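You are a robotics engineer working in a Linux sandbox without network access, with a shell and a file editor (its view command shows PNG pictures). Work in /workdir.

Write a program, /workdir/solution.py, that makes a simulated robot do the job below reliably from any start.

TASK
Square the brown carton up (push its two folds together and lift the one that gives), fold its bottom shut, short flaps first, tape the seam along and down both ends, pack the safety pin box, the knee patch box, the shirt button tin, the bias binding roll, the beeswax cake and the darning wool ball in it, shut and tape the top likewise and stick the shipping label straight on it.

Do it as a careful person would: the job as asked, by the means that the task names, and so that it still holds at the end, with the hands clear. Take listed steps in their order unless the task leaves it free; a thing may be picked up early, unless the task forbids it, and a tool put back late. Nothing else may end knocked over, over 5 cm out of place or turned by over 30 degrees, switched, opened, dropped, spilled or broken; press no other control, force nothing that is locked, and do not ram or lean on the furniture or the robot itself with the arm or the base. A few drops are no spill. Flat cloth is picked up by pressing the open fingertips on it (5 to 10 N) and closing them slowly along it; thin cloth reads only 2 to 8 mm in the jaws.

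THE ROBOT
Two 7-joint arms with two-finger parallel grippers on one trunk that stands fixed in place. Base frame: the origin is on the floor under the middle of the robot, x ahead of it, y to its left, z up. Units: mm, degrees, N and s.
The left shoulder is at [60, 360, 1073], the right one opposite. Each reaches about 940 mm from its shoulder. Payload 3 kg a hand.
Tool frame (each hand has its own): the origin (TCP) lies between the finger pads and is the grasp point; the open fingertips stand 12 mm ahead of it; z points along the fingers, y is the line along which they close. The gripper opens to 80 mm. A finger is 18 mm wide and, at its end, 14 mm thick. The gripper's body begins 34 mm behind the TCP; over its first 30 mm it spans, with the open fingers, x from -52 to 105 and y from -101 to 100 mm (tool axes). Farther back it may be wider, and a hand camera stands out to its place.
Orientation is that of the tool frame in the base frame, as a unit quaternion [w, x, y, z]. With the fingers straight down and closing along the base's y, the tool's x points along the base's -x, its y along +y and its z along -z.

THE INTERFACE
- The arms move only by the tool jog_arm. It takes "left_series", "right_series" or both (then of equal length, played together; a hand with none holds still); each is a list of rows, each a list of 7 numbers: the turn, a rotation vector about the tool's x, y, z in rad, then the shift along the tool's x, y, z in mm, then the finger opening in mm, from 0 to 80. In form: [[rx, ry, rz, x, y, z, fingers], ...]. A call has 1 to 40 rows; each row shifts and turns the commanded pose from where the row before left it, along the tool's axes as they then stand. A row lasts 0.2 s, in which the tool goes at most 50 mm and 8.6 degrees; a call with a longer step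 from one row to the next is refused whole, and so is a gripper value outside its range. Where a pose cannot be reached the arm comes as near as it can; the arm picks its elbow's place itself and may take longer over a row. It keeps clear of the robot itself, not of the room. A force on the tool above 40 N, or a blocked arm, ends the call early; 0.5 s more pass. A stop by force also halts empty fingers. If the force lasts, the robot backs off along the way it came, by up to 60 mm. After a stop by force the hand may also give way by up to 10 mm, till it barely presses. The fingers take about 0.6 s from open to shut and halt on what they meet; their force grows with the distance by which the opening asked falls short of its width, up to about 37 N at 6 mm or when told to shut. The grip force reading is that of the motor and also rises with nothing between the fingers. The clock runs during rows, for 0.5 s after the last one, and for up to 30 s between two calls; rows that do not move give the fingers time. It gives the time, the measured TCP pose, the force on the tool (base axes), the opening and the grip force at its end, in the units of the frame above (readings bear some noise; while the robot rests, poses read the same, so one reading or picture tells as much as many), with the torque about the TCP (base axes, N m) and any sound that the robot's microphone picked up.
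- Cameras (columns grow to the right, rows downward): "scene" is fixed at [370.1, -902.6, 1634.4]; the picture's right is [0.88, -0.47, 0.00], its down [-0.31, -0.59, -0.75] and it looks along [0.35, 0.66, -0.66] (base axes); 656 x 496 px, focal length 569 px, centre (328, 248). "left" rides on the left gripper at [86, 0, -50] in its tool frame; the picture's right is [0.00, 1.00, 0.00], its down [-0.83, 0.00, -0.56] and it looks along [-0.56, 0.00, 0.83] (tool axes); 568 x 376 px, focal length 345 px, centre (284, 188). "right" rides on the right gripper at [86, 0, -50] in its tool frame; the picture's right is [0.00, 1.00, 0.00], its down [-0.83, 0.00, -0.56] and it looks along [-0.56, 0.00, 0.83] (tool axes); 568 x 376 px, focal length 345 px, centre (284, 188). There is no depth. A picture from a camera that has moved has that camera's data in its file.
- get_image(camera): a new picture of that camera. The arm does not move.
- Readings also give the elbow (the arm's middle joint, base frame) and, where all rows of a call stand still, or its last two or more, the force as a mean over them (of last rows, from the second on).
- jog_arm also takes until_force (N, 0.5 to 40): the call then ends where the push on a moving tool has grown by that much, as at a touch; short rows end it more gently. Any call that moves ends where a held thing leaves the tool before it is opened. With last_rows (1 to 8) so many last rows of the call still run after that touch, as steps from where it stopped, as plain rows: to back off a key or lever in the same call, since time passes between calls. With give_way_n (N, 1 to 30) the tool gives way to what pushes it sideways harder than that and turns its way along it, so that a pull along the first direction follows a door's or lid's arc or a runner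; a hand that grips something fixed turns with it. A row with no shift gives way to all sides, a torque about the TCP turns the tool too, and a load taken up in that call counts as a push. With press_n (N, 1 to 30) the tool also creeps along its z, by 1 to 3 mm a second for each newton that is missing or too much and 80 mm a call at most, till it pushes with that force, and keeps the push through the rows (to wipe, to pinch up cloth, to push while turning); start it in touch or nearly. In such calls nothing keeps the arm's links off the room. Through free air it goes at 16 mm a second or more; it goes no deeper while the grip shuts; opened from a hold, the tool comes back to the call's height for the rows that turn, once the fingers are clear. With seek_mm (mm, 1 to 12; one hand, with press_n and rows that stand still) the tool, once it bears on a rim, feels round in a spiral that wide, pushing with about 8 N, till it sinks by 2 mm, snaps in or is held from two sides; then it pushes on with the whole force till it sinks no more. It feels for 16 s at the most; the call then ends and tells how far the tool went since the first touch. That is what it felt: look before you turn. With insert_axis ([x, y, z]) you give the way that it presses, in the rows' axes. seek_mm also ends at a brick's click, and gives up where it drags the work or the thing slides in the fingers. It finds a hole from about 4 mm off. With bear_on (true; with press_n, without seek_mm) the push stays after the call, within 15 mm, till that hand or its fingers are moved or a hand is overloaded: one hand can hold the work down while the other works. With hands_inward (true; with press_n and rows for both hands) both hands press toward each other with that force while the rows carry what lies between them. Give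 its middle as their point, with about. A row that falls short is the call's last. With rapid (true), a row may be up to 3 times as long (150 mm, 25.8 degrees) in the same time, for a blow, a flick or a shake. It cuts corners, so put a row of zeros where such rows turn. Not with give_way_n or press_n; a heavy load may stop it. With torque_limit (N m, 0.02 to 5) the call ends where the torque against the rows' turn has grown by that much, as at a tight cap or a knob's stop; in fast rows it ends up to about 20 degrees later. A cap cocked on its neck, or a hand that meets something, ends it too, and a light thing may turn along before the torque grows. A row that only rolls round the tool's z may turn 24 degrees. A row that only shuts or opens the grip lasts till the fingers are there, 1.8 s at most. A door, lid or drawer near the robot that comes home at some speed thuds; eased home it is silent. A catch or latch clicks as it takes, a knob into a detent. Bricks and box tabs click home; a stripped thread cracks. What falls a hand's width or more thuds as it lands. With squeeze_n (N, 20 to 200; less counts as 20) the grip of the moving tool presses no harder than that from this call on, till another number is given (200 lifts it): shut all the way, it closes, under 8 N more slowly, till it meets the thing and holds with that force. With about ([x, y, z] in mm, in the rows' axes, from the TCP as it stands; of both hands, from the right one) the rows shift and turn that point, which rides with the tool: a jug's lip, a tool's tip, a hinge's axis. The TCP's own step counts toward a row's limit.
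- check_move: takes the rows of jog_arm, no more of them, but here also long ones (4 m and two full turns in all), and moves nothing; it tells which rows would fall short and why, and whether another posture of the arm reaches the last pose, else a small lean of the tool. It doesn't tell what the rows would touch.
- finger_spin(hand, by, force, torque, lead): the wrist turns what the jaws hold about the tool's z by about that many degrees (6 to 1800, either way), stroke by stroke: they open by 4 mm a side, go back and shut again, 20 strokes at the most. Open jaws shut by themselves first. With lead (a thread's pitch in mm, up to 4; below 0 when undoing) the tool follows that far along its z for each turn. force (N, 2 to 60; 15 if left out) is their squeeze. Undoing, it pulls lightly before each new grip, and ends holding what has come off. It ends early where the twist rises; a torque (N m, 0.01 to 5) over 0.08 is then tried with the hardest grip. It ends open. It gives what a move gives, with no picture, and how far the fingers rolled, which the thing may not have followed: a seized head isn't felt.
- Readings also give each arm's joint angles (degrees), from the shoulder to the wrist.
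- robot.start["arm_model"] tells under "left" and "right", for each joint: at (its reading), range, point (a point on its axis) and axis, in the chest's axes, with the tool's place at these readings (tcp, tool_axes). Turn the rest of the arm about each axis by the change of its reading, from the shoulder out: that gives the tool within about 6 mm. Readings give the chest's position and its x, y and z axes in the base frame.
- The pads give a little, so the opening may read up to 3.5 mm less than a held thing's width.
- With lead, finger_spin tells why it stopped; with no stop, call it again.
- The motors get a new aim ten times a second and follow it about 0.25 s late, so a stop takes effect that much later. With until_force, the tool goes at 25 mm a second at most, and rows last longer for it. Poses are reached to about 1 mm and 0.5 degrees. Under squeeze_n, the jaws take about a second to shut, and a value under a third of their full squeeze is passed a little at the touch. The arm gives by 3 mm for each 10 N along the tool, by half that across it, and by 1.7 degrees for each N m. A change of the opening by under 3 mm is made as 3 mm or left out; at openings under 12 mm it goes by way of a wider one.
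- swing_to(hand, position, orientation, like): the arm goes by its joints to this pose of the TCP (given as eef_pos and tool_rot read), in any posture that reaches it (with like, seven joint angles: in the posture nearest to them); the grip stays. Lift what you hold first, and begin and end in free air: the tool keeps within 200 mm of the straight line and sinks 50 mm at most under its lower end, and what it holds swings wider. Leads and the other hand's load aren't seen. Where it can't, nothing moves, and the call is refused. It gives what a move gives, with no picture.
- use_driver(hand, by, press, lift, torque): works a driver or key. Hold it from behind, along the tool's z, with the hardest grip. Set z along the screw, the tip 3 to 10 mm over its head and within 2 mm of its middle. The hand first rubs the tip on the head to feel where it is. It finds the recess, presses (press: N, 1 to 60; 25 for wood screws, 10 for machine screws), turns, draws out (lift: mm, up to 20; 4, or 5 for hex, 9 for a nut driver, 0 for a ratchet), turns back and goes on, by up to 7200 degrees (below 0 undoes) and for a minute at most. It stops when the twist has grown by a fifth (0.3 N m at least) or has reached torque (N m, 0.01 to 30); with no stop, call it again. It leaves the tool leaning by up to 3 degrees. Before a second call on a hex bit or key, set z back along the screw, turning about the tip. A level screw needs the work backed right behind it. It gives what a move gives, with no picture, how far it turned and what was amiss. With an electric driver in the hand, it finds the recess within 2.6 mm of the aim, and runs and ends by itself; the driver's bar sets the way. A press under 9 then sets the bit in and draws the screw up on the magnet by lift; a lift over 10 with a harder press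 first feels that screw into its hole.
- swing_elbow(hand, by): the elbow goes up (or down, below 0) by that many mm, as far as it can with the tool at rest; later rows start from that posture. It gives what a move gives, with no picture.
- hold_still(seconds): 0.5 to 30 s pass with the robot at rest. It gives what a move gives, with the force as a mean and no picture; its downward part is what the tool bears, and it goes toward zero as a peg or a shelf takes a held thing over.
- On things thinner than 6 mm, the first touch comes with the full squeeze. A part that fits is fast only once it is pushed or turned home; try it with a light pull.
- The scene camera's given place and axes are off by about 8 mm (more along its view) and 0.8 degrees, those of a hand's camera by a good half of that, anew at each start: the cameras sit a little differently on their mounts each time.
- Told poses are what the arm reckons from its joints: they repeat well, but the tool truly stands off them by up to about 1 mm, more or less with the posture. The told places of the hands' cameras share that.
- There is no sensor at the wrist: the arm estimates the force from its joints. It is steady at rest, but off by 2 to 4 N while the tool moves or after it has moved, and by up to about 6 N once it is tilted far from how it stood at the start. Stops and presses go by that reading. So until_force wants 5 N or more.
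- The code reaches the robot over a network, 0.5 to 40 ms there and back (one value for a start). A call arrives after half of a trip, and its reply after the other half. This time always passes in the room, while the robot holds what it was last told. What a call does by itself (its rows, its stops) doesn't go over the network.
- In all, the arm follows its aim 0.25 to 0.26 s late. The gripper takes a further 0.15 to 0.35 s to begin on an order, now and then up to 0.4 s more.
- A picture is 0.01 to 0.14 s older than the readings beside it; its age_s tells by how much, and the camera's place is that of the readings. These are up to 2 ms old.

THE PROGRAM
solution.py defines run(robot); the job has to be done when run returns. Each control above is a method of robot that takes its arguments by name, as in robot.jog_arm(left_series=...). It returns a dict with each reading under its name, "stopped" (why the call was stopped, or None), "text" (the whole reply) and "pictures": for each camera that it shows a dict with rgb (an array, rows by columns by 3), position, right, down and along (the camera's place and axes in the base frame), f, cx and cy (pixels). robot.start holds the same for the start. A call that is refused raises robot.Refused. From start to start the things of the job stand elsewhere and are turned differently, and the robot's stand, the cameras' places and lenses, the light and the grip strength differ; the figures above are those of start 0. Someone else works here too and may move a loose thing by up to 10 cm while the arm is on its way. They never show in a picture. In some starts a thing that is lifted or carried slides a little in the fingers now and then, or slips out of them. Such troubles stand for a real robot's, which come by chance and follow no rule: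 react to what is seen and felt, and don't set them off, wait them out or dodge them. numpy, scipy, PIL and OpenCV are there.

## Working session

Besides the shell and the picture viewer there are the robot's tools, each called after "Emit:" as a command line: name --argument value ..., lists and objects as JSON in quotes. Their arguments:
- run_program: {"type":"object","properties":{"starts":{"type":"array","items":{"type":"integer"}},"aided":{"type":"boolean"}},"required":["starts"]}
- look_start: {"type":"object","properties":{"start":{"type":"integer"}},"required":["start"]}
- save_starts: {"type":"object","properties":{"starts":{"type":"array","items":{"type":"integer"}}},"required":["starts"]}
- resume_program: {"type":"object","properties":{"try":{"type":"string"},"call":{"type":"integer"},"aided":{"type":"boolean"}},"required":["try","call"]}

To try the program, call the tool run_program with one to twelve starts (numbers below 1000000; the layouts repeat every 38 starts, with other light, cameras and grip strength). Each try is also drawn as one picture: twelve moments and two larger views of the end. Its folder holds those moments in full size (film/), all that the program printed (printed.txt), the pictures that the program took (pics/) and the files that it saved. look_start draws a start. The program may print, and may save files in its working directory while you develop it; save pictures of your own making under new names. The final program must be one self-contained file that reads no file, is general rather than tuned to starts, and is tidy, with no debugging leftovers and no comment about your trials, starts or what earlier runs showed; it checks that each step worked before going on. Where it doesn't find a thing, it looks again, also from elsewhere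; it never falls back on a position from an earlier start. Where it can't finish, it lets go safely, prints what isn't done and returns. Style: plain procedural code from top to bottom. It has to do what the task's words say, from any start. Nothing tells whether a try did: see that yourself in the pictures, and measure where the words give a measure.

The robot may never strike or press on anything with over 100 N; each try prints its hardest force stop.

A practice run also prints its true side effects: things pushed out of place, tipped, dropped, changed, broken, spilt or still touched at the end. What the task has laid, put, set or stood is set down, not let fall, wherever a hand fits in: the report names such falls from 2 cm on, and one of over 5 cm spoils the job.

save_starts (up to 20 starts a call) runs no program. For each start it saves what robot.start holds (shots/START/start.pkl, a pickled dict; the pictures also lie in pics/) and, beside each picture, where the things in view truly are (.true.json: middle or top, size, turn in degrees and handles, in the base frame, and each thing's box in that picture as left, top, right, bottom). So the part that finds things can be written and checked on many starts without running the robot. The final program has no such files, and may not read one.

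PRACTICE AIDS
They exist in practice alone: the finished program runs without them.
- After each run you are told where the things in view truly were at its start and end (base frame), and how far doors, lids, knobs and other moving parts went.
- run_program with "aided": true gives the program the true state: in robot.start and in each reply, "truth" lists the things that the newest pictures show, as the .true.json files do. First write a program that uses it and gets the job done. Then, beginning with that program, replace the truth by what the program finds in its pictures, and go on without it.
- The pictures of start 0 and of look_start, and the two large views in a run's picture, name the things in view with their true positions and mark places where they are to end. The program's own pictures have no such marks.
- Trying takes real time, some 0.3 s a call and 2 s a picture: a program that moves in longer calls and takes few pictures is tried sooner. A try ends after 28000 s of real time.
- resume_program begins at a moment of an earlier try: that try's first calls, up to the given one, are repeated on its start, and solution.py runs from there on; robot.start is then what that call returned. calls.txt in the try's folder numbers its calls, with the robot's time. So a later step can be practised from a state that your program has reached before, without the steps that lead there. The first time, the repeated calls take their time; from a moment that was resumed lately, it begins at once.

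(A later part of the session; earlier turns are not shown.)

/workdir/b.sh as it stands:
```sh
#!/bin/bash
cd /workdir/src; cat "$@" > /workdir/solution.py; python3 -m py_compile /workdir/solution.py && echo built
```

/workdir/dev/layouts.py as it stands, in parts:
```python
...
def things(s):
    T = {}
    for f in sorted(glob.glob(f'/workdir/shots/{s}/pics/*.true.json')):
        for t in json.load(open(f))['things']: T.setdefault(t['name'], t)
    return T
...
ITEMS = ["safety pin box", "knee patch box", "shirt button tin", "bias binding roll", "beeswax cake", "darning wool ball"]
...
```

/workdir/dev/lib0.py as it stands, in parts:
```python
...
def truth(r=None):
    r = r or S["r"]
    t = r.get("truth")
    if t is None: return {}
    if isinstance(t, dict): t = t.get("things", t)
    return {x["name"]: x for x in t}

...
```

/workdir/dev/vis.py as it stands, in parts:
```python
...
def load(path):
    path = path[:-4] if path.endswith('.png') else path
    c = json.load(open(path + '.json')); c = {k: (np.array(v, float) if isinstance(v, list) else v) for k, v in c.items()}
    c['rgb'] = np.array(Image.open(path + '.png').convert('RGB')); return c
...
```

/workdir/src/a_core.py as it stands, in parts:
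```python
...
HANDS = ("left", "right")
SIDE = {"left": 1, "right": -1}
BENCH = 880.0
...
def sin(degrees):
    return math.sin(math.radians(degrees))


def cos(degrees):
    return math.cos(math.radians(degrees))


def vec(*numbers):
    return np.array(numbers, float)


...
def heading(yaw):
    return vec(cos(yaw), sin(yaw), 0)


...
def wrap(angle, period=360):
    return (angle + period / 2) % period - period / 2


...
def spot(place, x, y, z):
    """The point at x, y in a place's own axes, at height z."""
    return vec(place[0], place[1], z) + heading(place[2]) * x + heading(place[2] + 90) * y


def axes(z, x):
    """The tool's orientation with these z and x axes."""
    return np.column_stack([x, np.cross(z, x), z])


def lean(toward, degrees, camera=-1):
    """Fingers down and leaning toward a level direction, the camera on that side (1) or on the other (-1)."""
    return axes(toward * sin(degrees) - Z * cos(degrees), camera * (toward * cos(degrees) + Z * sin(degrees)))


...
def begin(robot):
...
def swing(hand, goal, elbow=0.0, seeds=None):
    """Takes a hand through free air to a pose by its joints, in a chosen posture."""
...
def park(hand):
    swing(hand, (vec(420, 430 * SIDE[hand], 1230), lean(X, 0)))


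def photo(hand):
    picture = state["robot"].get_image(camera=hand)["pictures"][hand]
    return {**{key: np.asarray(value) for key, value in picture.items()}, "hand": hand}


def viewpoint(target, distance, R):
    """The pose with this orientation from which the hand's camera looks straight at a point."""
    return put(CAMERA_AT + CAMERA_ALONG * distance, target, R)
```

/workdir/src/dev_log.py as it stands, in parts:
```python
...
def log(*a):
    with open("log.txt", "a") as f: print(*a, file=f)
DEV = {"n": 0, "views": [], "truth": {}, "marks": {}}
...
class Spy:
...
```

```bash
cd /workdir; cat dev/layouts.py dev/caps.py dev/kin.py; sed -n 1,60p dev/fit0.py; cat dev/vis.py
```

```text
import json, glob, numpy as np, math
def things(s):
    T = {}
    for f in sorted(glob.glob(f'/workdir/shots/{s}/pics/*.true.json')):
        for t in json.load(open(f))['things']: T.setdefault(t['name'], t)
    return T
def rect(c, size, yaw):
    u = np.array([math.cos(math.radians(yaw)), math.sin(math.radians(yaw))]); w = np.array([-u[1], u[0]])
    return np.array([np.array(c[:2]) + u*a*size[0]/2 + w*b*size[1]/2 for a, b in ((-1,-1),(1,-1),(1,1),(-1,1))])
ITEMS = ["safety pin box", "knee patch box", "shirt button tin", "bias binding roll", "beeswax cake", "darning wool ball"]
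if __name__ == '__main__':
    import cv2
    W = np.full((5*250, 8*200, 3), 255, np.uint8)
    for s in range(38):
        T = things(s); ox, oy = s % 8 * 200, s // 8 * 250
        px = lambda P: np.array([[ox + 100 - (p[1]+50)/7, oy + 200 - (p[0]-300)/7*1.0] for p in P]).astype(np.int32)
        c = T.get('brown carton')
        if c:
            u = np.array([math.cos(math.radians(c['yaw'])), math.sin(math.radians(c['yaw']))])
            cv2.polylines(W, [px(rect(np.array(c['centre'][:2]) + 75*u, (370, 242), c['yaw']))], True, (30, 80, 160), 1)
        for n, col in (('teal tape gun', (128,128,0)), ('order tray', (0,120,255)), ('shipping label', (0,0,0))) + tuple((i, (0,0,255)) for i in ITEMS):
            if n in T: cv2.polylines(W, [px(rect(T[n]['centre'], T[n]['size'], T[n]['yaw']))], True, col, 1)
        for y in (360, -360): cv2.circle(W, tuple(px([(60, y)])[0]), 3, (0,0,0), -1)
        cv2.circle(W, tuple(px([(660, 0)])[0]), 2, (255,0,0), -1)
        cv2.putText(W, str(s), (ox+5, oy+100), 0, 0.5, (0,0,0))
        g = T.get('teal tape gun'); lb = T.get('shipping label')
        its = np.array([T[i]['centre'] for i in ITEMS if i in T])
        print(s, c and (c['centre'][:2], c['yaw']), 'gun', g and (g['centre'][:2], g['yaw']), 'label', lb and (lb['centre'][:2], lb['yaw']), 'items', len(its), its[:, :2].min(0), its[:, :2].max(0))
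    cv2.imwrite('/tmp/m.png', W[60:])
from kin import *
exec(open('/workdir/dev/lib0.py').read())
def caps(h, q, gun=False):
    t, T, P, A = fk(h, q); L = lambda *v: t + T @ vec(*v)
    S_, E, W = P[1], P[3], P[5]
    up = A[2] * np.sign(A[2] @ (E - S_)); fo = A[4] * np.sign(A[4] @ (W - E)); s = -A[5]
    E = E - A[3] * ((E - S_) @ A[3]); W = P[4] + fo * ((W - P[4]) @ fo); S_ = vec(60, 360 if h == 'left' else -360, 1073)
    out = {'upper': (S_, S_ + up * 250, 62), 'upper2': (S_ + up * 250, E, 58), 'elbow': (E - A[3] * 55, E + A[3] * 55, 58), 'fore0': (E, W - fo * 310, 58), 'fore1': (W - fo * 310, W - fo * 220, 57),
           'fore2': (W - fo * 210 + s * 45, W - fo * 50 + s * 85, 32), 'wrist': (W - s * 10, W + s * 75, 52), 'link6': (W, L(0, 0, -207), 48),
           'link7': (L(0, 0, -245), L(0, 0, -135), 45), 'body': (L(0, -75, -68), L(0, 75, -68), 33), 'cam': (L(20, 0, -85), L(90, 0, -65), 24), 'fing': (L(0, -40, -10), L(0, 40, -10), 18)}
    if gun: out.update(handle=(L(95, 0, 14), L(-180, -30, 14), 22), roll=(L(-80, 26, 14), L(-80, 26, 15), 58))
    return out
_s = np.linspace(0, 1, 12)[:, None]
def pts(c):
    return np.concatenate([a + (b - a) * _s for a, b, r in c.values()]), np.repeat([r for a, b, r in c.values()], 12), np.repeat(list(c), 12)
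def clear(A, B, name=False):
    p, r, n = pts(A); q, s, m = pts(B)
    D = np.linalg.norm(p[:, None] - q[None], axis=2) - r[:, None] - s[None]
    i, j = np.unravel_index(D.argmin(), D.shape)
    return (round(D[i, j]), str(n[i]), str(m[j])) if name else D[i, j]
if __name__ == '__main__':
    import vis, glob
    for run, ns in (('030', (93, 95, 96, 97, 98)), ('031', (104, 105)), ('058', range(264, 280)), ('041', (149,))):
        st = pickle.load(open(f'../runs/{run}_start8/states.pkl', 'rb'))
        for n in ns:
            if n in st:
                r = pickle.loads(st[n])[2]; q = {h: np.array(r[h + '_joint angles']) for h in HANDS}
                print(run, n, clear(caps('left', q['left']), caps('right', q['right']), True), r['right_ft_force'], 'leant' in r['text'], 'meet' in r['text'])
    st = pickle.load(open(f'../runs/058_start8/states.pkl', 'rb')); r = pickle.loads(st[max(st)])[2]
    c = vis.load(sorted(glob.glob('../runs/058_start8/pics/*_scene.png'))[-1]); im = cv2.resize(c['rgb'], None, fx=2, fy=2); ov = im.copy()
    for h, col in (('left', (255, 0, 0)), ('right', (0, 0, 255))):
        p, rr, n = pts(caps(h, np.array(r[h + '_joint angles']), h == 'right'))
        for x, k in zip(p[::2], rr[::2]):
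            d = (x - c['position']) @ c['along']; u = vis.project(c, x) * 2
            cv2.circle(ov, (int(u[0]), int(u[1])), int(2 * k * c['f'] / d), col, 1)
    vis.save((im * .5 + ov * .5).astype(np.uint8)[:800, :900], '/tmp/m.png')
import math, pickle
import numpy as np
from scipy.spatial.transform import Rotation as Rot
_st = pickle.load(open('/workdir/shots/0/start.pkl','rb'))
MODEL = _st['arm_model']; CHEST = np.array([0,0,1073.0])
M = {h: {k: np.array(v, float) for k, v in MODEL[h].items()} for h in MODEL}
for h in M:
    M[h]['axis'] /= np.linalg.norm(M[h]['axis'], axis=1)[:, None]
    a = M[h]['axis']
    M[h]['K'] = np.array([[[0,-v[2],v[1]],[v[2],0,-v[0]],[-v[1],v[0],0]] for v in a])
    M[h]['KK'] = M[h]['K'] @ M[h]['K']
def fk(h, q):
    m = M[h]; d = np.radians(q - m['at'])
    Rs = np.eye(3) + np.sin(d)[:,None,None]*m['K'] + (1-np.cos(d))[:,None,None]*m['KK']
    R = np.eye(3); t = CHEST.copy(); P = np.empty((7,3)); A = np.empty((7,3))
    for i in range(7):
        P[i] = R @ m['point'][i] + t; A[i] = R @ m['axis'][i]
        R = R @ Rs[i]; t = P[i] - R @ m['point'][i]
    return R @ m['tcp'] + t, R @ m['tool_axes'].T, P, A
def rotvec(E):
    v = np.array([E[2,1]-E[1,2], E[0,2]-E[2,0], E[1,0]-E[0,1]])/2
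    s = np.linalg.norm(v); c = (np.trace(E)-1)/2
    if s < 1e-6: return v if c > 0 else Rot.from_matrix(E).as_rotvec()
    return v/s*math.atan2(s,c)
def ik(h, p, R, q0, iters=60, margin=3.0, centre=0.0):
    m = M[h]; lo = m['range'][:,0]+margin; hi = m['range'][:,1]-margin
    q = np.clip(np.array(q0,float), lo, hi); mid = (lo+hi)/2
    for it in range(iters):
        t, T, P, A = fk(h, q)
        e = np.r_[(p-t)/300, rotvec(R @ T.T)]
        n = np.linalg.norm(e)
        if n < 5e-4 and (centre == 0 or it > 15): break
        J = np.vstack([np.cross(A, t-P).T/300, A.T])
        if n > 0.4: e = e*0.4/n
        free = np.ones(7)
        for _ in range(2):
            Jf = J*free
            Ji = Jf.T @ np.linalg.inv(Jf @ Jf.T + 1e-3*np.eye(6))
            dq = Ji @ e
            if centre and it < iters - 8:
                g = -centre*free*((q-mid)/(hi-lo)*2)**5
                dq += g - Ji @ (Jf @ g)
            qn = q + np.degrees(dq)
            bad = ((qn < lo) & (q <= lo+1e-6)) | ((qn > hi) & (q >= hi-1e-6))
            if not bad.any(): break
            free[bad] = 0
        q = np.clip(qn, lo, hi)
    t, T, P, A = fk(h, q)
    return q, np.linalg.norm(p-t), math.degrees(np.linalg.norm(rotvec(R @ T.T)))
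HOME = {h: M[h]['at'].copy() for h in M}
def slack(h, q):
    r = M[h]['range']; return float(np.minimum(q-r[:,0], r[:,1]-q).min())
def ik_any(h, p, R, n=12, seed=0):
    rng = np.random.default_rng(seed); out = []
    r = M[h]['range']
    for i in range(n):
        q0 = HOME[h] if i == 0 else HOME[h] + rng.normal(0, 1, 7)*[50,30,60,30,70,40,90]
        q, e, a = ik(h, p, R, q0, centre=0.3)
        if e < 1 and a < 0.5: out.append(q)
    return out
if __name__ == '__main__':
    import time
    for h in M:
        print(h, fk(h, np.zeros(7))[2].round(0), fk(h, np.zeros(7))[3].round(2), fk(h, np.zeros(7))[0], fk(h, np.zeros(7))[1].round(2))
    t, T, P, A = fk('right', np.array([3.4, 53.0, 1.0, 24.5, 1.1, 126.9, 4.5])); print(t, Rot.from_matrix(T).as_quat(), P[3])
    t0=time.time(); print(ik('right', np.array([700,-100,900.]), np.diag([-1.,1,-1]), HOME['right']), time.time()-t0)
from kin import *
import pickle
src=open('lib0.py').read(); exec(src)
def track(h,q,poses,gain=0.0,W=np.ones(7),rest=None):
    m=M[h]; lo=m['range'][:,0]; hi=m['range'][:,1]
    rest=(lo+hi)/2 if rest is None else rest
    for p,R,g in poses:
      for sub in range(4):
        t,T,P,A=fk(h,q); e=np.r_[(p-t)/300, rotvec(R@T.T)]/(4-sub if sub<3 else 1)
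        J=np.vstack([np.cross(A,t-P).T/300,A.T]); Jw=J*W
        Ji=(Jw.T@np.linalg.inv(Jw@J.T+1e-4*np.eye(6)))
        g_=gain*np.radians(rest-q)
        q=np.clip(q+np.degrees(Ji@e+g_-Ji@(J@g_)),lo,hi)
    return q
st=pickle.load(open('../runs/045_start8/states.pkl','rb'))
def state(n): return pickle.loads(st[n])
cmd,grip,r,_=state(139); S['r']=r
e = rot(Z, 4) @ Y; l = rot(Z, 4) @ X
P = vec(606, 19, 1035.5) - l * 17.5
G = lambda t, yaw=0: rot(Z, yaw) @ tool(l * cosd(t) - Z * sind(t), e)
ways={'right':[(vec(650, -330, 1200), lean(Y, 20, -1), 80)], 'left':[(vec(620, 240, 1220), G(70), 40), (P - l * 70 + Z * 100, G(30), 40), (P - l * 60, G(0), 40)]}
for h in HANDS:
    poses=densify(cmd[h],0,ways[h],40,8,h); q0=np.array(r[h+'_joint angles'])
    print(h,q0,'->',state(141)[2][h+'_joint angles'])
    for gain in (0,0.003,0.01,0.03,0.1):
        print('   ',gain,track(h,q0,poses,gain).round(0), track(h,q0,poses,gain,rest=HOME[h]).round(0))
for n in sorted(st):
    r=state(n)[2]
    if n%4==0 or n>140: print(n,r['left_joint angles'],r['right_joint angles'])
import json, numpy as np, cv2
from PIL import Image
def load(path):
    path = path[:-4] if path.endswith('.png') else path
    c = json.load(open(path + '.json')); c = {k: (np.array(v, float) if isinstance(v, list) else v) for k, v in c.items()}
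    c['rgb'] = np.array(Image.open(path + '.png').convert('RGB')); return c
def project(c, P):
    d = np.asarray(P, float) - c['position']; z = d @ c['along']
    return np.stack([c['cx'] + c['f'] * (d @ c['right']) / z, c['cy'] + c['f'] * (d @ c['down']) / z], -1)
def ray(c, u, v): return c['along'] + c['right'] * (u - c['cx']) / c['f'] + c['down'] * (v - c['cy']) / c['f']
def onz(c, u, v, z):
    r = ray(c, u, v); return c['position'] + r * (z - c['position'][2]) / r[2]
def rectify(c, o, e1, e2, n1, n2, res, grid=10):
    a, b = np.meshgrid(np.arange(int(n1/res)) * res, np.arange(int(n2/res)) * res)
    P = np.asarray(o, float) + a[..., None] * np.asarray(e1, float) + b[..., None] * np.asarray(e2, float)
    uv = project(c, P).astype(np.float32) - 0.5
    im = cv2.remap(c['rgb'], uv[..., 0], uv[..., 1], cv2.INTER_CUBIC)
    if grid:
        ov = im.copy()
        for k in np.arange(0, n1, grid): cv2.line(ov, (int(k/res), 0), (int(k/res), im.shape[0]), (255, 255, 0) if k % (5*grid) == 0 else (255, 255, 255), 1)
        for k in np.arange(0, n2, grid): cv2.line(ov, (0, int(k/res)), (im.shape[1], int(k/res)), (255, 255, 0) if k % (5*grid) == 0 else (255, 255, 255), 1)
        im = (0.7*im + 0.3*ov).astype(np.uint8)
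    return im
def save(im, path): Image.fromarray(im).save(path)
def tri(obs):
    A = np.zeros((3,3)); b = np.zeros(3)
    for c,u,v in obs:
        r = ray(c,u,v); r/=np.linalg.norm(r); M = np.eye(3)-np.outer(r,r); A+=M; b+=M@c['position']
    return np.linalg.solve(A,b)
```

```bash
cd /workdir/dev; python3 -c "
from layouts import *
for s in range(38):
    T=things(s); print(s,[n for n in ['brown carton','teal tape gun','order tray','shipping label','label feeder']+ITEMS if n not in T], end='; ')
"; cat ../runs/065_start0/log.txt | cut -c1-170; python3 -c "
import pickle
T=pickle.load(open('/workdir/runs/065_start0/truth.pkl','rb'))
for n,t in T.items():
    if 'carton' not in n or n=='brown carton': print(n,{k:v for k,v in t.items() if k in('centre','size','yaw')})
"
```

```text
0 ['teal tape gun', 'label feeder']; 1 ['order tray', 'label feeder']; 2 ['teal tape gun', 'label feeder']; 3 ['order tray', 'label feeder']; 4 ['teal tape gun', 'order tray', 'label feeder']; 5 ['teal tape gun', 'order tray', 'label feeder']; 6 ['teal tape gun', 'label feeder']; 7 ['order tray', 'label feeder']; 8 ['order tray', 'label feeder']; 9 ['label feeder']; 10 ['brown carton', 'teal tape gun', 'label feeder']; 11 ['label feeder']; 12 ['brown carton', 'teal tape gun', 'order tray', 'label feeder']; 13 ['teal tape gun', 'label feeder']; 14 ['teal tape gun', 'label feeder']; 15 ['label feeder']; 16 ['teal tape gun', 'label feeder']; 17 ['teal tape gun', 'label feeder']; 18 ['order tray', 'label feeder']; 19 ['teal tape gun', 'label feeder']; 20 ['teal tape gun', 'order tray', 'label feeder']; 21 ['teal tape gun', 'order tray', 'label feeder']; 22 ['brown carton', 'label feeder']; 23 ['order tray', 'label feeder']; 24 ['teal tape gun', 'label feeder']; 25 ['brown carton', 'teal tape gun',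 'label feeder']; 26 ['order tray', 'shipping label', 'label feeder']; 27 ['teal tape gun', 'order tray', 'label feeder']; 28 ['teal tape gun', 'order tray', 'label feeder']; 29 ['order tray', 'label feeder']; 30 ['label feeder']; 31 ['teal tape gun', 'label feeder']; 32 ['teal tape gun', 'label feeder']; 33 ['brown carton', 'label feeder']; 34 ['label feeder']; 35 ['teal tape gun', 'label feeder']; 36 ['teal tape gun', 'order tray', 'label feeder']; 37 ['teal tape gun', 'order tray', 'label feeder']; [1] run:290 swi t=6 |r 619,-400,1270.5 F=1.5,-2.3,-0.5 g=79.9 q=-1,-18,-3,121,2,43,-185 C[670, -89, 882]/-70/0 
[2] run:290 photo right C[670, -89, 882]/-70/0 
[3] run:290 swi t=11 |l 659,270,1270.6 F=0.1,-1.8,-0.5 g=79.9 q=14,-10,-4,113,-9,44,-166 C[670, -89, 882]/-70/0 BWk=178 
[4] run:290 photo left C[670, -89, 882]/-70/0 BWk=178 
[5] park:228 swi t=16 |r 420,-430,1230.5 F=2.2,-1.2,-0.2 g=79.9 q=-11,-34,-0,128,0,86,-11 C[670, -89, 882]/-70/0 
[6] park:228 swi t=20 |l 420,430,1230.5 F=0.1,-1.9,0.4 g=79.9 q=-11,-34,-0,128,-0,86,-11 C[670, -89, 882]/-70/0 
[7] run:291 photo scene C[670, -89, 882]/-70/0 
[8] run:295 swi t=24 |l 654,-159,1210.7 F=-1.5,-1.2,-0.9 g=79.9 q=45,32,2,63,-28,64,-126 C[670, -89, 882]/-70/0 BWk=178 
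[9] run:295 photo left BWk=178 
[10] run:295 swi t=26 |l 695,40,1146.4 F=-0.2,-1.4,-0.8 g=79.9 q=26,27,-2,71,10,78,-68 BWk=178 
[11] run:295 photo left C[670, -89, 882]/-70/0 
[12] run:295 swi t=30 |l 545,-160,1176.8 F=-0.4,-3.9,-1.0 g=79.9 q=48,33,-2,56,1,91,47 C[670, -89, 882]/-70/0 BWk=178 
[13] run:295 photo left C[670, -89, 882]/-70/0 BWk=178 
[14] park:228 swi t=32 |l 420,430,1230.3 F=0.8,-1.3,0.7 g=79.9 q=-10,-34,-0,128,-0,86,-11 C[670, -89, 882]/-70/0 
[15] run:295 swi t=36 |r 654,-159,1210.8 F=2.7,-1.0,-1.8 g=79.9 q=18,-5,2,115,-18,39,-149 C[670, -89, 882]/-70/0 BWk=178 
[16] run:295 photo right C[670, -89, 882]/-70/0 BWk=178 
[17] run:295 swi t=39 |r 695,-360,1146.2 F=1.5,-1.0,-0.3 g=79.9 q=-2,14,-2,90,11,77,-96 C[670, -89, 882]/-70/0 BWk=178 
[18] run:295 photo right C[670, -89, 882]/-70/0 BWk=178 
[19] run:295 swi t=42 |r 545,-160,1177.3 F=0.8,0.4,-0.3 g=79.9 q=14,-7,8,111,1,76,22 C[670, -89, 882]/-70/0 BWk=178 
[20] run:295 photo right C[670, -89, 882]/-70/0 BWk=178 
[21] park:228 swi t=44 |r 420,-430,1229.7 F=1.0,0.5,0.3 g=79.9 q=-10,-34,-0,128,-0,86,-11 C[670, -89, 882]/-70/0 
brown carton {'centre': [670.0, -89.0, 882.0], 'size': [220.0, 91.0, 4.0], 'yaw': -70.0}
safety pin box {'centre': [651.0, 142.0, 896.0], 'size': [62.0, 44.0, 22.0], 'yaw': 4.0}
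knee patch box {'centre': [743.0, 141.0, 898.0], 'size': [66.0, 48.0, 26.0], 'yaw': -4.0}
shirt button tin {'centre': [835.0, 140.0, 897.0], 'size': [50.0, 50.0, 24.0], 'yaw': 4.0}
bias binding roll {'centre': [652.0, 234.0, 899.0], 'size': [50.0, 50.0, 28.0], 'yaw': -4.0}
beeswax cake {'centre': [744.0, 233.0, 896.0], 'size': [42.0, 48.0, 22.0], 'yaw': 4.0}
darning wool ball {'centre': [836.0, 232.0, 901.0], 'size': [52.0, 52.0, 32.0], 'yaw': -4.0}
shipping label {'centre': [648.0, -592.0, 955.0], 'size': [76.0, 114.0, 0.0], 'yaw': -83.0}
order tray {'centre': [743.0, 187.0, 887.0], 'size': [300.0, 200.0, 14.0], 'yaw': 0.0}
teal tape gun {'centre': [708.0, -441.0, 909.0], 'size': [307.0, 125.0, 58.0], 'yaw': 0.0}
label feeder {'centre': [673.0, -589.0, 917.0], 'size': [120.0, 118.0, 75.0], 'yaw': -83.0}
rubber stamp {'centre': [720.0, 510.0, 919.0], 'size': [62.0, 32.0, 78.0], 'yaw': -90.0}
repair ticket {'centre': [620.0, 510.0, 881.0], 'size': [100.0, 70.0, 2.0], 'yaw': -90.0}
gummed tape dispenser lever {'centre': [755.0, 672.0, 1066.0]}
```

```bash
cd /workdir; cat > dev/views.py <<'EOF'
import pickle, glob, sys, cv2, numpy as np
def load(f):
    d = pickle.load(open(f, 'rb')); p = d['pic']
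    p['rgb'] = cv2.imdecode(np.frombuffer(p['png'], np.uint8), 1)[..., ::-1].copy()
    d['view'] = {**{k: np.asarray(v) for k, v in p.items() if k != 'png'}, 'hand': d['hand']}
    return d
def sheet(ims, cols=3, scale=1.0, path='/tmp/m.png'):
    h, w = int(376 * scale), int(568 * scale)
    ims = [cv2.resize(i, (w, h), interpolation=cv2.INTER_AREA) for i in ims]
    ims += [np.zeros_like(ims[0])] * (-len(ims) % cols)
    cv2.imwrite(path, np.vstack([np.hstack(ims[i:i + cols]) for i in range(0, len(ims), cols)])[..., ::-1])
if __name__ == '__main__':
    run = glob.glob(f'/workdir/runs/{sys.argv[1]}*')[0]; want = [int(v) for v in sys.argv[4:]]
    ds = [load(f) for f in sorted(glob.glob(run + '/views/*.pkl')) if not want or int(f[-7:-4]) in want]
    sheet([cv2.putText(d['view']['rgb'].copy(), str(d['n']), (5, 25), 0, .8, (255, 0, 255), 2) for d in ds], int(sys.argv[2]), float(sys.argv[3]))
EOF
python3 dev/views.py 065_start0 3 0.75
```

```text
(no output)
```

View /tmp/m.png

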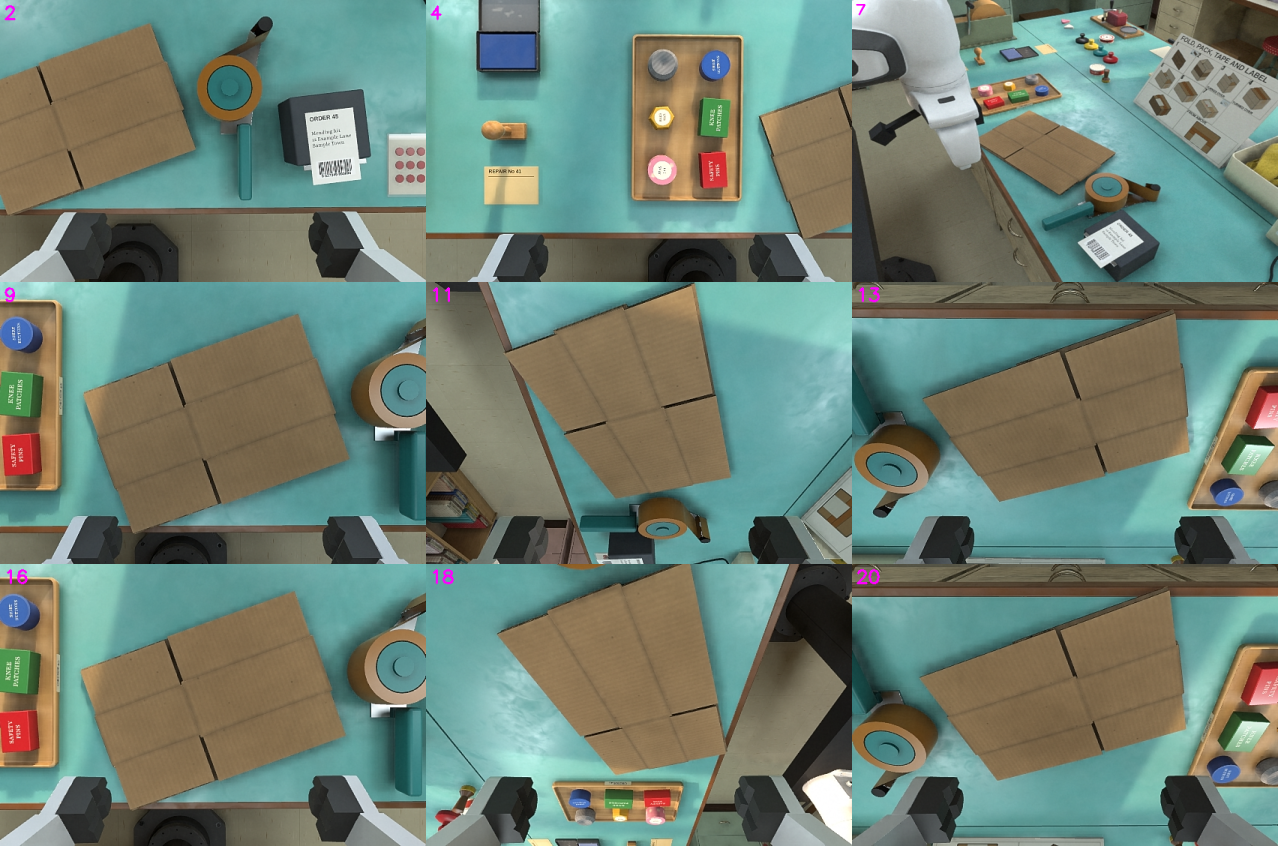

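```bash
cd /workdir; cat > src/dev_survey.py <<'EOF'
def run(robot):
    robot = Spy(robot); begin(robot); T = DEV["truth"]
    try:
        for hand, target in (("right", vec(660, -400, BENCH)), ("left", vec(700, 270, BENCH))):
            swing(hand, viewpoint(target, 480, lean(X, 34, 1))); photo(hand)
        park("right")
        c = T["brown carton"]; mid = spot((*c["centre"][:2], c["yaw"]), 75, 0, BENCH)
        for hand in HANDS:
            for R in (lean(X, 34, 1), lean(-Y * SIDE[hand], 10), lean(X, 0)):
                swing(hand, viewpoint(mid, 420, R)); photo(hand)
            park(hand)
        g = T["teal tape gun"]; d = heading(g["yaw"])
        swing("right", viewpoint(vec(*g["centre"]), 330, lean(d, 0))); photo("right")
        g = T["shipping label"]; d = heading(g["yaw"] + 90)
        swing("right", viewpoint(vec(*g["centre"]), 260, axes(d * cos(75) - Z * sin(75), np.cross(d, Z)))); photo("right")
        for name in ("knee patch box", "bias binding roll"):
            g = T[name]; swing("left", (vec(*g["centre"][:2], 1080), lean(heading(wrap(g["yaw"], 180)), 28, 1))); photo("left")
    except Trouble as t: log("TROUBLE", t)
    pickle.dump(DEV["truth"], open("truth.pkl", "wb"))
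EOF
./b.sh a_core.py dev_log.py dev_survey.py
```

```text
built
```

Emit:
run_program --starts '[2,3,4,5,6,7,8,9,10,11,12,13]' --aided true

```text
start 2: the program ran to its end; ended at 49 s after 27 calls; force stops 0; side effects: none; picture: runs/066_start2/film.png
truly, at the start (base frame, mm): brown carton middle [535.0, -10.0, 882.0], turned -90.0 degrees; safety pin box middle [464.0, 275.0, 896.0], turned -13.0 degrees; brown carton inside top [495.0, -10.0, 958.0], turned -90.0 degrees; knee patch box middle [552.0, 248.0, 898.0], turned -21.0 degrees; shirt button tin middle [640.0, 221.0, 897.0], turned -13.0 degrees; bias binding roll middle [490.0, 363.0, 899.0], turned -21.0 degrees; beeswax cake middle [578.0, 336.0, 896.0], turned -13.0 degrees; darning wool ball middle [666.0, 309.0, 901.0], turned -21.0 degrees; shipping label middle [484.0, -510.0, 955.0], turned -90.0 degrees; order tray middle [565.0, 292.0, 887.0], turned -17.0 degrees; rubber stamp middle [570.0, 560.0, 919.0], turned -90.0 degrees; repair ticket middle [470.0, 560.0, 881.0], turned -90.0 degrees; brown carton back wall middle [535.0, -160.0, 891.0], turned to 178.0 degrees (shut 90.0, open 0.0); brown carton back bottom flap middle [451.0, -160.0, 891.0], turned to 0.0 degrees (shut 90.0, open 0.0); brown carton left wall middle [535.0, 25.0, 888.0], turned to 2.0 degrees (shut 90.0, open 0.0); brown carton front bottom flap middle [451.0, -10.0, 882.0], turned to 0.0 degrees (shut 90.0, open 0.0)
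truly, at the end (base frame, mm): brown carton middle [535.0, -10.0, 882.0], turned -90.0 degrees; safety pin box middle [464.0, 275.0, 896.0], turned -13.0 degrees; brown carton inside top [495.0, -10.0, 958.0], turned -90.0 degrees; knee patch box middle [552.0, 248.0, 898.0], turned -21.0 degrees; shirt button tin middle [640.0, 221.0, 897.0], turned -13.0 degrees; bias binding roll middle [490.0, 363.0, 899.0], turned -21.0 degrees; beeswax cake middle [578.0, 336.0, 896.0], turned -13.0 degrees; darning wool ball middle [666.0, 309.0, 901.0], turned -21.0 degrees; shipping label middle [484.0, -510.0, 955.0], turned -90.0 degrees; label feeder middle [510.0, -510.0, 917.0], turned -90.0 degrees; order tray middle [565.0, 292.0, 887.0], turned -17.0 degrees; rubber stamp middle [570.0, 560.0, 919.0], turned -90.0 degrees; repair ticket middle [470.0, 560.0, 881.0], turned -90.0 degrees; teal tape gun middle [560.0, -370.0, 909.0], turned 0.0 degrees; ink pad middle [750.0, 560.0, 888.0], turned -90.0 degrees; brown carton left bottom flap middle [455.0, 25.0, 888.0], turned to 0.0 degrees (shut 90.0, open 0.0)
truly, parts that move: brown carton back wall turns from 90 (shut) to 0 (open) degrees: 178 at the start, 178 to 178 on the way, 178 at the end; brown carton back bottom flap turns from 90 (shut) to 0 (open) degrees: 0 at the start, 0 to 0 on the way, 0 at the end; brown carton left wall turns from 90 (shut) to 0 (open) degrees: 2 at the start, 2 to 2 on the way, 2 at the end; brown carton front bottom flap turns from 90 (shut) to 0 (open) degrees: 0 at the start, 0 to 0 on the way, 0 at the end; brown carton right top flap turns from 90 (shut) to 0 (open) degrees: -0 at the start, -0 to -0 on the way, -0 at the end; brown carton right wall turns from 90 (shut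) to 0 (open) degrees: 2 at the start, 2 to 2 on the way, 2 at the end; brown carton back top flap turns from 90 (shut) to 0 (open) degrees: 0 at the start, 0 to 0 on the way, 0 at the end; brown carton right bottom flap turns from 90 (shut) to 0 (open) degrees: -0 at the start, -0 to -0 on the way, -0 at the end

start 3: the program ran to its end; ended at 50 s after 27 calls; force stops 0; side effects: none; picture: runs/066_start3/film.png
truly, at the start (base frame, mm): brown carton middle [714.0, 76.0, 882.0], turned -80.0 degrees; safety pin box middle [862.0, 448.0, 896.0], turned -157.0 degrees; brown carton inside top [675.0, 69.0, 958.0], turned -80.0 degrees; knee patch box middle [774.0, 418.0, 898.0], turned -165.0 degrees; shirt button tin middle [687.0, 389.0, 897.0], turned -157.0 degrees; bias binding roll middle [891.0, 361.0, 899.0], turned -165.0 degrees; beeswax cake middle [804.0, 331.0, 896.0], turned -157.0 degrees; darning wool ball middle [717.0, 302.0, 901.0], turned -165.0 degrees; shipping label middle [722.0, -508.0, 955.0], turned -102.0 degrees; brown carton back bottom flap middle [657.0, -87.0, 891.0], turned to 0.0 degrees (shut 90.0, open 0.0); brown carton back wall middle [740.0, -72.0, 891.0], turned to 178.0 degrees (shut 90.0, open 0.0); brown carton front bottom flap middle [631.0, 61.0, 882.0], turned to 0.0 degrees (shut 90.0, open 0.0); brown carton left bottom flap middle [629.0, 96.0, 888.0], turned to 0.0 degrees (shut 90.0, open 0.0); brown carton left wall middle [707.0, 110.0, 888.0], turned to 2.0 degrees (shut 90.0, open 0.0); brown carton back top flap middle [822.0, -57.0, 891.0], turned to 0.0 degrees (shut 90.0, open 0.0); teal tape gun middle [751.0, -334.0, 909.0], turned -5.0 degrees
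truly, at the end (base frame, mm): brown carton middle [714.0, 76.0, 882.0], turned -80.0 degrees; safety pin box middle [862.0, 448.0, 896.0], turned -157.0 degrees; brown carton inside top [675.0, 69.0, 958.0], turned -80.0 degrees; knee patch box middle [774.0, 418.0, 898.0], turned -165.0 degrees; shirt button tin middle [687.0, 389.0, 897.0], turned -157.0 degrees; bias binding roll middle [891.0, 361.0, 899.0], turned -165.0 degrees; beeswax cake middle [804.0, 331.0, 896.0], turned -157.0 degrees; darning wool ball middle [717.0, 302.0, 901.0], turned -165.0 degrees; shipping label middle [722.0, -508.0, 955.0], turned -102.0 degrees; label feeder middle [747.0, -514.0, 917.0], turned -102.0 degrees; order tray middle [789.0, 375.0, 887.0], turned -161.0 degrees; button packet middle [660.0, -670.0, 883.0], turned -90.0 degrees; ink pad middle [950.0, 610.0, 888.0], turned -90.0 degrees; brown carton left top flap middle [786.0, 124.0, 888.0], turned to 0.0 degrees (shut 90.0, open 0.0); teal tape gun middle [751.0, -334.0, 909.0], turned -5.0 degrees; rubber stamp middle [770.0, 610.0, 919.0], turned -90.0 degrees
truly, parts that move: brown carton back bottom flap turns from 90 (shut) to 0 (open) degrees: 0 at the start, 0 to 0 on the way, 0 at the end; brown carton back wall turns from 90 (shut) to 0 (open) degrees: 178 at the start, 178 to 178 on the way, 178 at the end; brown carton front bottom flap turns from 90 (shut) to 0 (open) degrees: 0 at the start, 0 to 0 on the way, 0 at the end; brown carton left bottom flap turns from 90 (shut) to 0 (open) degrees: 0 at the start, 0 to 0 on the way, 0 at the end; brown carton left wall turns from 90 (shut) to 0 (open) degrees: 2 at the start, 2 to 2 on the way, 2 at the end; brown carton back top flap turns from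 90 (shut) to 0 (open) degrees: 0 at the start, 0 to 0 on the way, 0 at the end; brown carton left top flap turns from 90 (shut) to 0 (open) degrees: 0 at the start, 0 to 0 on the way, 0 at the end; brown carton front top flap turns from 90 (shut) to 0 (open) degrees: 0 at the start, 0 to 0 on the way, 0 at the end

start 4: the program ran to its end; ended at 50 s after 27 calls; force stops 0; side effects: none; picture: runs/066_start4/film.png
truly, at the start (base frame, mm): brown carton middle [672.0, -91.0, 882.0], turned -97.0 degrees; safety pin box middle [698.0, 365.0, 896.0], turned -84.0 degrees; brown carton inside top [633.0, -86.0, 958.0], turned -97.0 degrees; knee patch box middle [702.0, 274.0, 898.0], turned -92.0 degrees; shirt button tin middle [706.0, 182.0, 897.0], turned -84.0 degrees; bias binding roll middle [790.0, 369.0, 899.0], turned -92.0 degrees; beeswax cake middle [794.0, 277.0, 896.0], turned -84.0 degrees; darning wool ball middle [798.0, 185.0, 901.0], turned -92.0 degrees; shipping label middle [621.0, -604.0, 955.0], turned -68.0 degrees; brown carton back bottom flap middle [569.0, -229.0, 891.0], turned to 0.0 degrees (shut 90.0, open 0.0); brown carton back wall middle [652.0, -240.0, 891.0], turned to 178.0 degrees (shut 90.0, open 0.0); brown carton right bottom flap middle [569.0, -264.0, 884.0], turned to -0.0 degrees (shut 90.0, open 0.0); brown carton front bottom flap middle [589.0, -80.0, 882.0], turned to 0.0 degrees (shut 90.0, open 0.0); brown carton right wall middle [648.0, -275.0, 884.0], turned to 2.0 degrees (shut 90.0, open 0.0); brown carton left bottom flap middle [597.0, -46.0, 888.0], turned to 0.0 degrees (shut 90.0, open 0.0); brown carton left wall middle [676.0, -56.0, 888.0], turned to 2.0 degrees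 (shut 90.0, open 0.0)
truly, at the end (base frame, mm): safety pin box middle [698.0, 365.0, 896.0], turned -84.0 degrees; knee patch box middle [702.0, 274.0, 898.0], turned -92.0 degrees; shirt button tin middle [706.0, 182.0, 897.0], turned -84.0 degrees; bias binding roll middle [790.0, 369.0, 899.0], turned -92.0 degrees; beeswax cake middle [794.0, 277.0, 896.0], turned -84.0 degrees; darning wool ball middle [798.0, 185.0, 901.0], turned -92.0 degrees; shipping label middle [621.0, -604.0, 955.0], turned -68.0 degrees; label feeder middle [645.0, -594.0, 917.0], turned -68.0 degrees; order tray middle [748.0, 275.0, 887.0], turned -88.0 degrees; ink pad middle [850.0, 510.0, 888.0], turned -90.0 degrees; button packet middle [560.0, -770.0, 883.0], turned -90.0 degrees; rubber stamp middle [670.0, 510.0, 919.0], turned -90.0 degrees; repair ticket middle [980.0, 510.0, 881.0], turned -90.0 degrees; gummed tape dispenser lever middle [705.0, 672.0, 1066.0], turned to -0.0 degrees (shut 0.0, open 65.0); repair ticket middle [570.0, 510.0, 881.0], turned -90.0 degrees; teal tape gun middle [651.0, -427.0, 909.0], turned -3.0 degrees
truly, parts that move: brown carton back bottom flap turns from 90 (shut) to 0 (open) degrees: 0 at the start, 0 to 0 on the way, 0 at the end; brown carton back wall turns from 90 (shut) to 0 (open) degrees: 178 at the start, 178 to 178 on the way, 178 at the end; brown carton right bottom flap turns from 90 (shut) to 0 (open) degrees: -0 at the start, -0 to -0 on the way, -0 at the end; brown carton front bottom flap turns from 90 (shut) to 0 (open) degrees: 0 at the start, 0 to 0 on the way, 0 at the end; brown carton right wall turns from 90 (shut) to 0 (open) degrees: 2 at the start, 2 to 2 on the way, 2 at the end; brown carton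 left bottom flap turns from 90 (shut) to 0 (open) degrees: 0 at the start, 0 to 0 on the way, 0 at the end; brown carton left wall turns from 90 (shut) to 0 (open) degrees: 2 at the start, 2 to 2 on the way, 2 at the end; brown carton back top flap turns from 90 (shut) to 0 (open) degrees: 0 at the start, 0 to 0 on the way, 0 at the end

start 5: the program ran to its end; ended at 56 s after 27 calls; force stops 0; side effects: none; picture: runs/066_start5/film.png
truly, at the start (base frame, mm): brown carton middle [625.0, -128.0, 882.0], turned -106.0 degrees; safety pin box middle [805.0, 156.0, 896.0], turned 136.0 degrees; brown carton inside top [587.0, -117.0, 958.0], turned -106.0 degrees; knee patch box middle [744.0, 225.0, 898.0], turned 128.0 degrees; shirt button tin middle [683.0, 294.0, 897.0], turned 136.0 degrees; bias binding roll middle [736.0, 95.0, 899.0], turned 128.0 degrees; beeswax cake middle [675.0, 164.0, 896.0], turned 136.0 degrees; darning wool ball middle [614.0, 233.0, 901.0], turned 128.0 degrees; shipping label middle [574.0, -632.0, 955.0], turned -103.0 degrees; brown carton back bottom flap middle [503.0, -248.0, 891.0], turned to 0.0 degrees (shut 90.0, open 0.0); brown carton back wall middle [583.0, -272.0, 891.0], turned to 178.0 degrees (shut 90.0, open 0.0); brown carton right bottom flap middle [496.0, -283.0, 884.0], turned to -0.0 degrees (shut 90.0, open 0.0); brown carton front bottom flap middle [545.0, -104.0, 882.0], turned to 0.0 degrees (shut 90.0, open 0.0); brown carton right wall middle [573.0, -306.0, 884.0], turned to 2.0 degrees (shut 90.0, open 0.0); brown carton left bottom flap middle [559.0, -72.0, 888.0], turned to 0.0 degrees (shut 90.0, open 0.0); brown carton left wall middle [635.0, -94.0,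 888.0], turned to 2.0 degrees (shut 90.0, open 0.0)
truly, at the end (base frame, mm): brown carton middle [625.0, -128.0, 882.0], turned -106.0 degrees; safety pin box middle [805.0, 156.0, 896.0], turned 136.0 degrees; brown carton inside top [587.0, -117.0, 958.0], turned -106.0 degrees; knee patch box middle [744.0, 225.0, 898.0], turned 128.0 degrees; shirt button tin middle [683.0, 294.0, 897.0], turned 136.0 degrees; bias binding roll middle [736.0, 95.0, 899.0], turned 128.0 degrees; beeswax cake middle [675.0, 164.0, 896.0], turned 136.0 degrees; darning wool ball middle [614.0, 233.0, 901.0], turned 128.0 degrees; shipping label middle [574.0, -632.0, 955.0], turned -103.0 degrees; label feeder middle [600.0, -637.0, 917.0], turned -103.0 degrees; order tray middle [709.0, 195.0, 887.0], turned 132.0 degrees; brown carton left top flap middle [712.0, -117.0, 888.0], turned to 0.0 degrees (shut 90.0, open 0.0); brown carton left wall middle [635.0, -94.0, 888.0], turned to 2.0 degrees (shut 90.0, open 0.0); brown carton left bottom flap middle [559.0, -72.0, 888.0], turned to 0.0 degrees (shut 90.0, open 0.0); brown carton front top flap middle [706.0, -152.0, 882.0], turned to 0.0 degrees (shut 90.0, open 0.0); brown carton front bottom flap middle [545.0, -104.0, 882.0], turned to 0.0 degrees (shut 90.0, open 0.0)
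truly, parts that move: brown carton back bottom flap turns from 90 (shut) to 0 (open) degrees: 0 at the start, 0 to 0 on the way, 0 at the end; brown carton back wall turns from 90 (shut) to 0 (open) degrees: 178 at the start, 178 to 178 on the way, 178 at the end; brown carton right bottom flap turns from 90 (shut) to 0 (open) degrees: -0 at the start, -0 to -0 on the way, -0 at the end; brown carton front bottom flap turns from 90 (shut) to 0 (open) degrees: 0 at the start, 0 to 0 on the way, 0 at the end; brown carton right wall turns from 90 (shut) to 0 (open) degrees: 2 at the start, 2 to 2 on the way, 2 at the end; brown carton left bottom flap turns from 90 (shut) to 0 (open) degrees: 0 at the start, 0 to 0 on the way, 0 at the end; brown carton left wall turns from 90 (shut) to 0 (open) degrees: 2 at the start, 2 to 2 on the way, 2 at the end; brown carton right top flap turns from 90 (shut) to 0 (open) degrees: -0 at the start, -0 to -0 on the way, -0 at the end

start 6: the program ran to its end; ended at 52 s after 27 calls; force stops 0; side effects: none; picture: runs/066_start6/film.png
truly, at the start (base frame, mm): brown carton middle [658.0, 21.0, 882.0], turned -81.0 degrees; safety pin box middle [857.0, 322.0, 896.0], turned 176.0 degrees; brown carton inside top [619.0, 14.0, 958.0], turned -81.0 degrees; knee patch box middle [765.0, 335.0, 898.0], turned 168.0 degrees; shirt button tin middle [674.0, 348.0, 897.0], turned 176.0 degrees; bias binding roll middle [844.0, 230.0, 899.0], turned 168.0 degrees; beeswax cake middle [753.0, 243.0, 896.0], turned 176.0 degrees; darning wool ball middle [661.0, 256.0, 901.0], turned 168.0 degrees; shipping label middle [691.0, -504.0, 955.0], turned -88.0 degrees; order tray middle [759.0, 289.0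, 887.0], turned 172.0 degrees; brown carton back bottom flap middle [599.0, -141.0, 891.0], turned to 0.0 degrees (shut 90.0, open 0.0); brown carton front bottom flap middle [575.0, 7.0, 882.0], turned to 0.0 degrees (shut 90.0, open 0.0); brown carton left bottom flap middle [573.0, 42.0, 888.0], turned to 0.0 degrees (shut 90.0, open 0.0); brown carton left wall middle [652.0, 55.0, 888.0], turned to 2.0 degrees (shut 90.0, open 0.0); brown carton back wall middle [682.0, -127.0, 891.0], turned to 178.0 degrees (shut 90.0, open 0.0); brown carton left top flap middle [731.0, 68.0, 888.0], turned to 0.0 degrees (shut 90.0, open 0.0)
truly, at the end (base frame, mm): brown carton middle [658.0, 21.0, 882.0], turned -81.0 degrees; safety pin box middle [857.0, 322.0, 896.0], turned 176.0 degrees; brown carton inside top [619.0, 14.0, 958.0], turned -81.0 degrees; knee patch box middle [765.0, 335.0, 898.0], turned 168.0 degrees; shirt button tin middle [674.0, 348.0, 897.0], turned 176.0 degrees; bias binding roll middle [844.0, 230.0, 899.0], turned 168.0 degrees; beeswax cake middle [753.0, 243.0, 896.0], turned 176.0 degrees; darning wool ball middle [661.0, 256.0, 901.0], turned 168.0 degrees; shipping label middle [691.0, -504.0, 955.0], turned -88.0 degrees; label feeder middle [717.0, -503.0, 917.0], turned -88.0 degrees; order tray middle [759.0, 289.0, 887.0], turned 172.0 degrees; button packet middle [610.0, -670.0, 883.0], turned -90.0 degrees; brown carton left top flap middle [731.0, 68.0, 888.0], turned to 0.0 degrees (shut 90.0, open 0.0); brown carton front top flap middle [741.0, 34.0, 882.0], turned to 0.0 degrees (shut 90.0, open 0.0); paste dauber middle [1100.0, 220.0, 909.0], turned 90.0 degrees; teal tape gun middle [708.0, -341.0, 909.0], turned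 -2.0 degrees
truly, parts that move: brown carton back bottom flap turns from 90 (shut) to 0 (open) degrees: 0 at the start, 0 to 0 on the way, 0 at the end; brown carton front bottom flap turns from 90 (shut) to 0 (open) degrees: 0 at the start, 0 to 0 on the way, 0 at the end; brown carton left bottom flap turns from 90 (shut) to 0 (open) degrees: 0 at the start, 0 to 0 on the way, 0 at the end; brown carton left wall turns from 90 (shut) to 0 (open) degrees: 2 at the start, 2 to 2 on the way, 2 at the end; brown carton back wall turns from 90 (shut) to 0 (open) degrees: 178 at the start, 178 to 178 on the way, 178 at the end; brown carton left top flap turns from 90 (shut) to 0 (open) degrees: 0 at the start, 0 to 0 on the way, 0 at the end; brown carton right bottom flap turns from 90 (shut) to 0 (open) degrees: -0 at the start, -0 to -0 on the way, -0 at the end; brown carton right wall turns from 90 (shut) to 0 (open) degrees: 2 at the start, 2 to 2 on the way, 2 at the end

start 7: the program ran to its end; ended at 50 s after 27 calls; force stops 0; side effects: none; picture: runs/066_start7/film.png
truly, at the start (base frame, mm): brown carton middle [685.0, -10.0, 882.0], turned -90.0 degrees; safety pin box middle [737.0, 239.0, 896.0], turned 14.0 degrees; brown carton inside top [645.0, -10.0, 958.0], turned -90.0 degrees; knee patch box middle [827.0, 256.0, 898.0], turned 6.0 degrees; shirt button tin middle [918.0, 273.0, 897.0], turned 14.0 degrees; bias binding roll middle [720.0, 330.0, 899.0], turned 6.0 degrees; beeswax cake middle [811.0, 347.0, 896.0], turned 14.0 degrees; darning wool ball middle [901.0, 363.0, 901.0], turned 6.0 degrees; shipping label middle [634.0, -510.0, 955.0], turned -90.0 degrees; brown carton back bottom flap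 middle [601.0, -160.0, 891.0], turned to 0.0 degrees (shut 90.0, open 0.0); brown carton back wall middle [685.0, -160.0, 891.0], turned to 178.0 degrees (shut 90.0, open 0.0); brown carton back top flap middle [769.0, -160.0, 891.0], turned to 0.0 degrees (shut 90.0, open 0.0); brown carton front bottom flap middle [601.0, -10.0, 882.0], turned to 0.0 degrees (shut 90.0, open 0.0); brown carton left bottom flap middle [605.0, 25.0, 888.0], turned to 0.0 degrees (shut 90.0, open 0.0); brown carton left wall middle [685.0, 25.0, 888.0], turned to 2.0 degrees (shut 90.0, open 0.0); teal tape gun middle [710.0, -369.0, 909.0], turned 0.0 degrees
truly, at the end (base frame, mm): brown carton middle [685.0, -10.0, 882.0], turned -90.0 degrees; safety pin box middle [737.0, 239.0, 896.0], turned 14.0 degrees; brown carton inside top [645.0, -10.0, 958.0], turned -90.0 degrees; knee patch box middle [827.0, 256.0, 898.0], turned 6.0 degrees; shirt button tin middle [918.0, 273.0, 897.0], turned 14.0 degrees; bias binding roll middle [720.0, 330.0, 899.0], turned 6.0 degrees; beeswax cake middle [811.0, 347.0, 896.0], turned 14.0 degrees; darning wool ball middle [901.0, 363.0, 901.0], turned 6.0 degrees; shipping label middle [634.0, -510.0, 955.0], turned -90.0 degrees; label feeder middle [660.0, -510.0, 917.0], turned -90.0 degrees; order tray middle [819.0, 301.0, 887.0], turned 10.0 degrees; button packet middle [610.0, -720.0, 883.0], turned -90.0 degrees; rubber stamp middle [720.0, 560.0, 919.0], turned -90.0 degrees; repair ticket middle [620.0, 560.0, 881.0], turned -90.0 degrees; teal tape gun middle [710.0, -369.0, 909.0], turned 0.0 degrees; ink pad middle [900.0, 560.0, 888.0], turned -90.0 degrees
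truly, parts that move: brown carton back bottom flap turns from 90 (shut) to 0 (open) degrees: 0 at the start, 0 to 0 on the way, 0 at the end; brown carton back wall turns from 90 (shut) to 0 (open) degrees: 178 at the start, 178 to 178 on the way, 178 at the end; brown carton back top flap turns from 90 (shut) to 0 (open) degrees: 0 at the start, 0 to 0 on the way, 0 at the end; brown carton front bottom flap turns from 90 (shut) to 0 (open) degrees: 0 at the start, 0 to 0 on the way, 0 at the end; brown carton left bottom flap turns from 90 (shut) to 0 (open) degrees: 0 at the start, 0 to 0 on the way, 0 at the end; brown carton left wall turns from 90 (shut) to 0 (open) degrees: 2 at the start, 2 to 2 on the way, 2 at the end; brown carton right bottom flap turns from 90 (shut) to 0 (open) degrees: -0 at the start, -0 to -0 on the way, -0 at the end; brown carton left top flap turns from 90 (shut) to 0 (open) degrees: 0 at the start, 0 to 0 on the way, 0 at the end

start 8: the program ran to its end; ended at 56 s after 27 calls; force stops 0; side effects: none; picture: runs/066_start8/film.png
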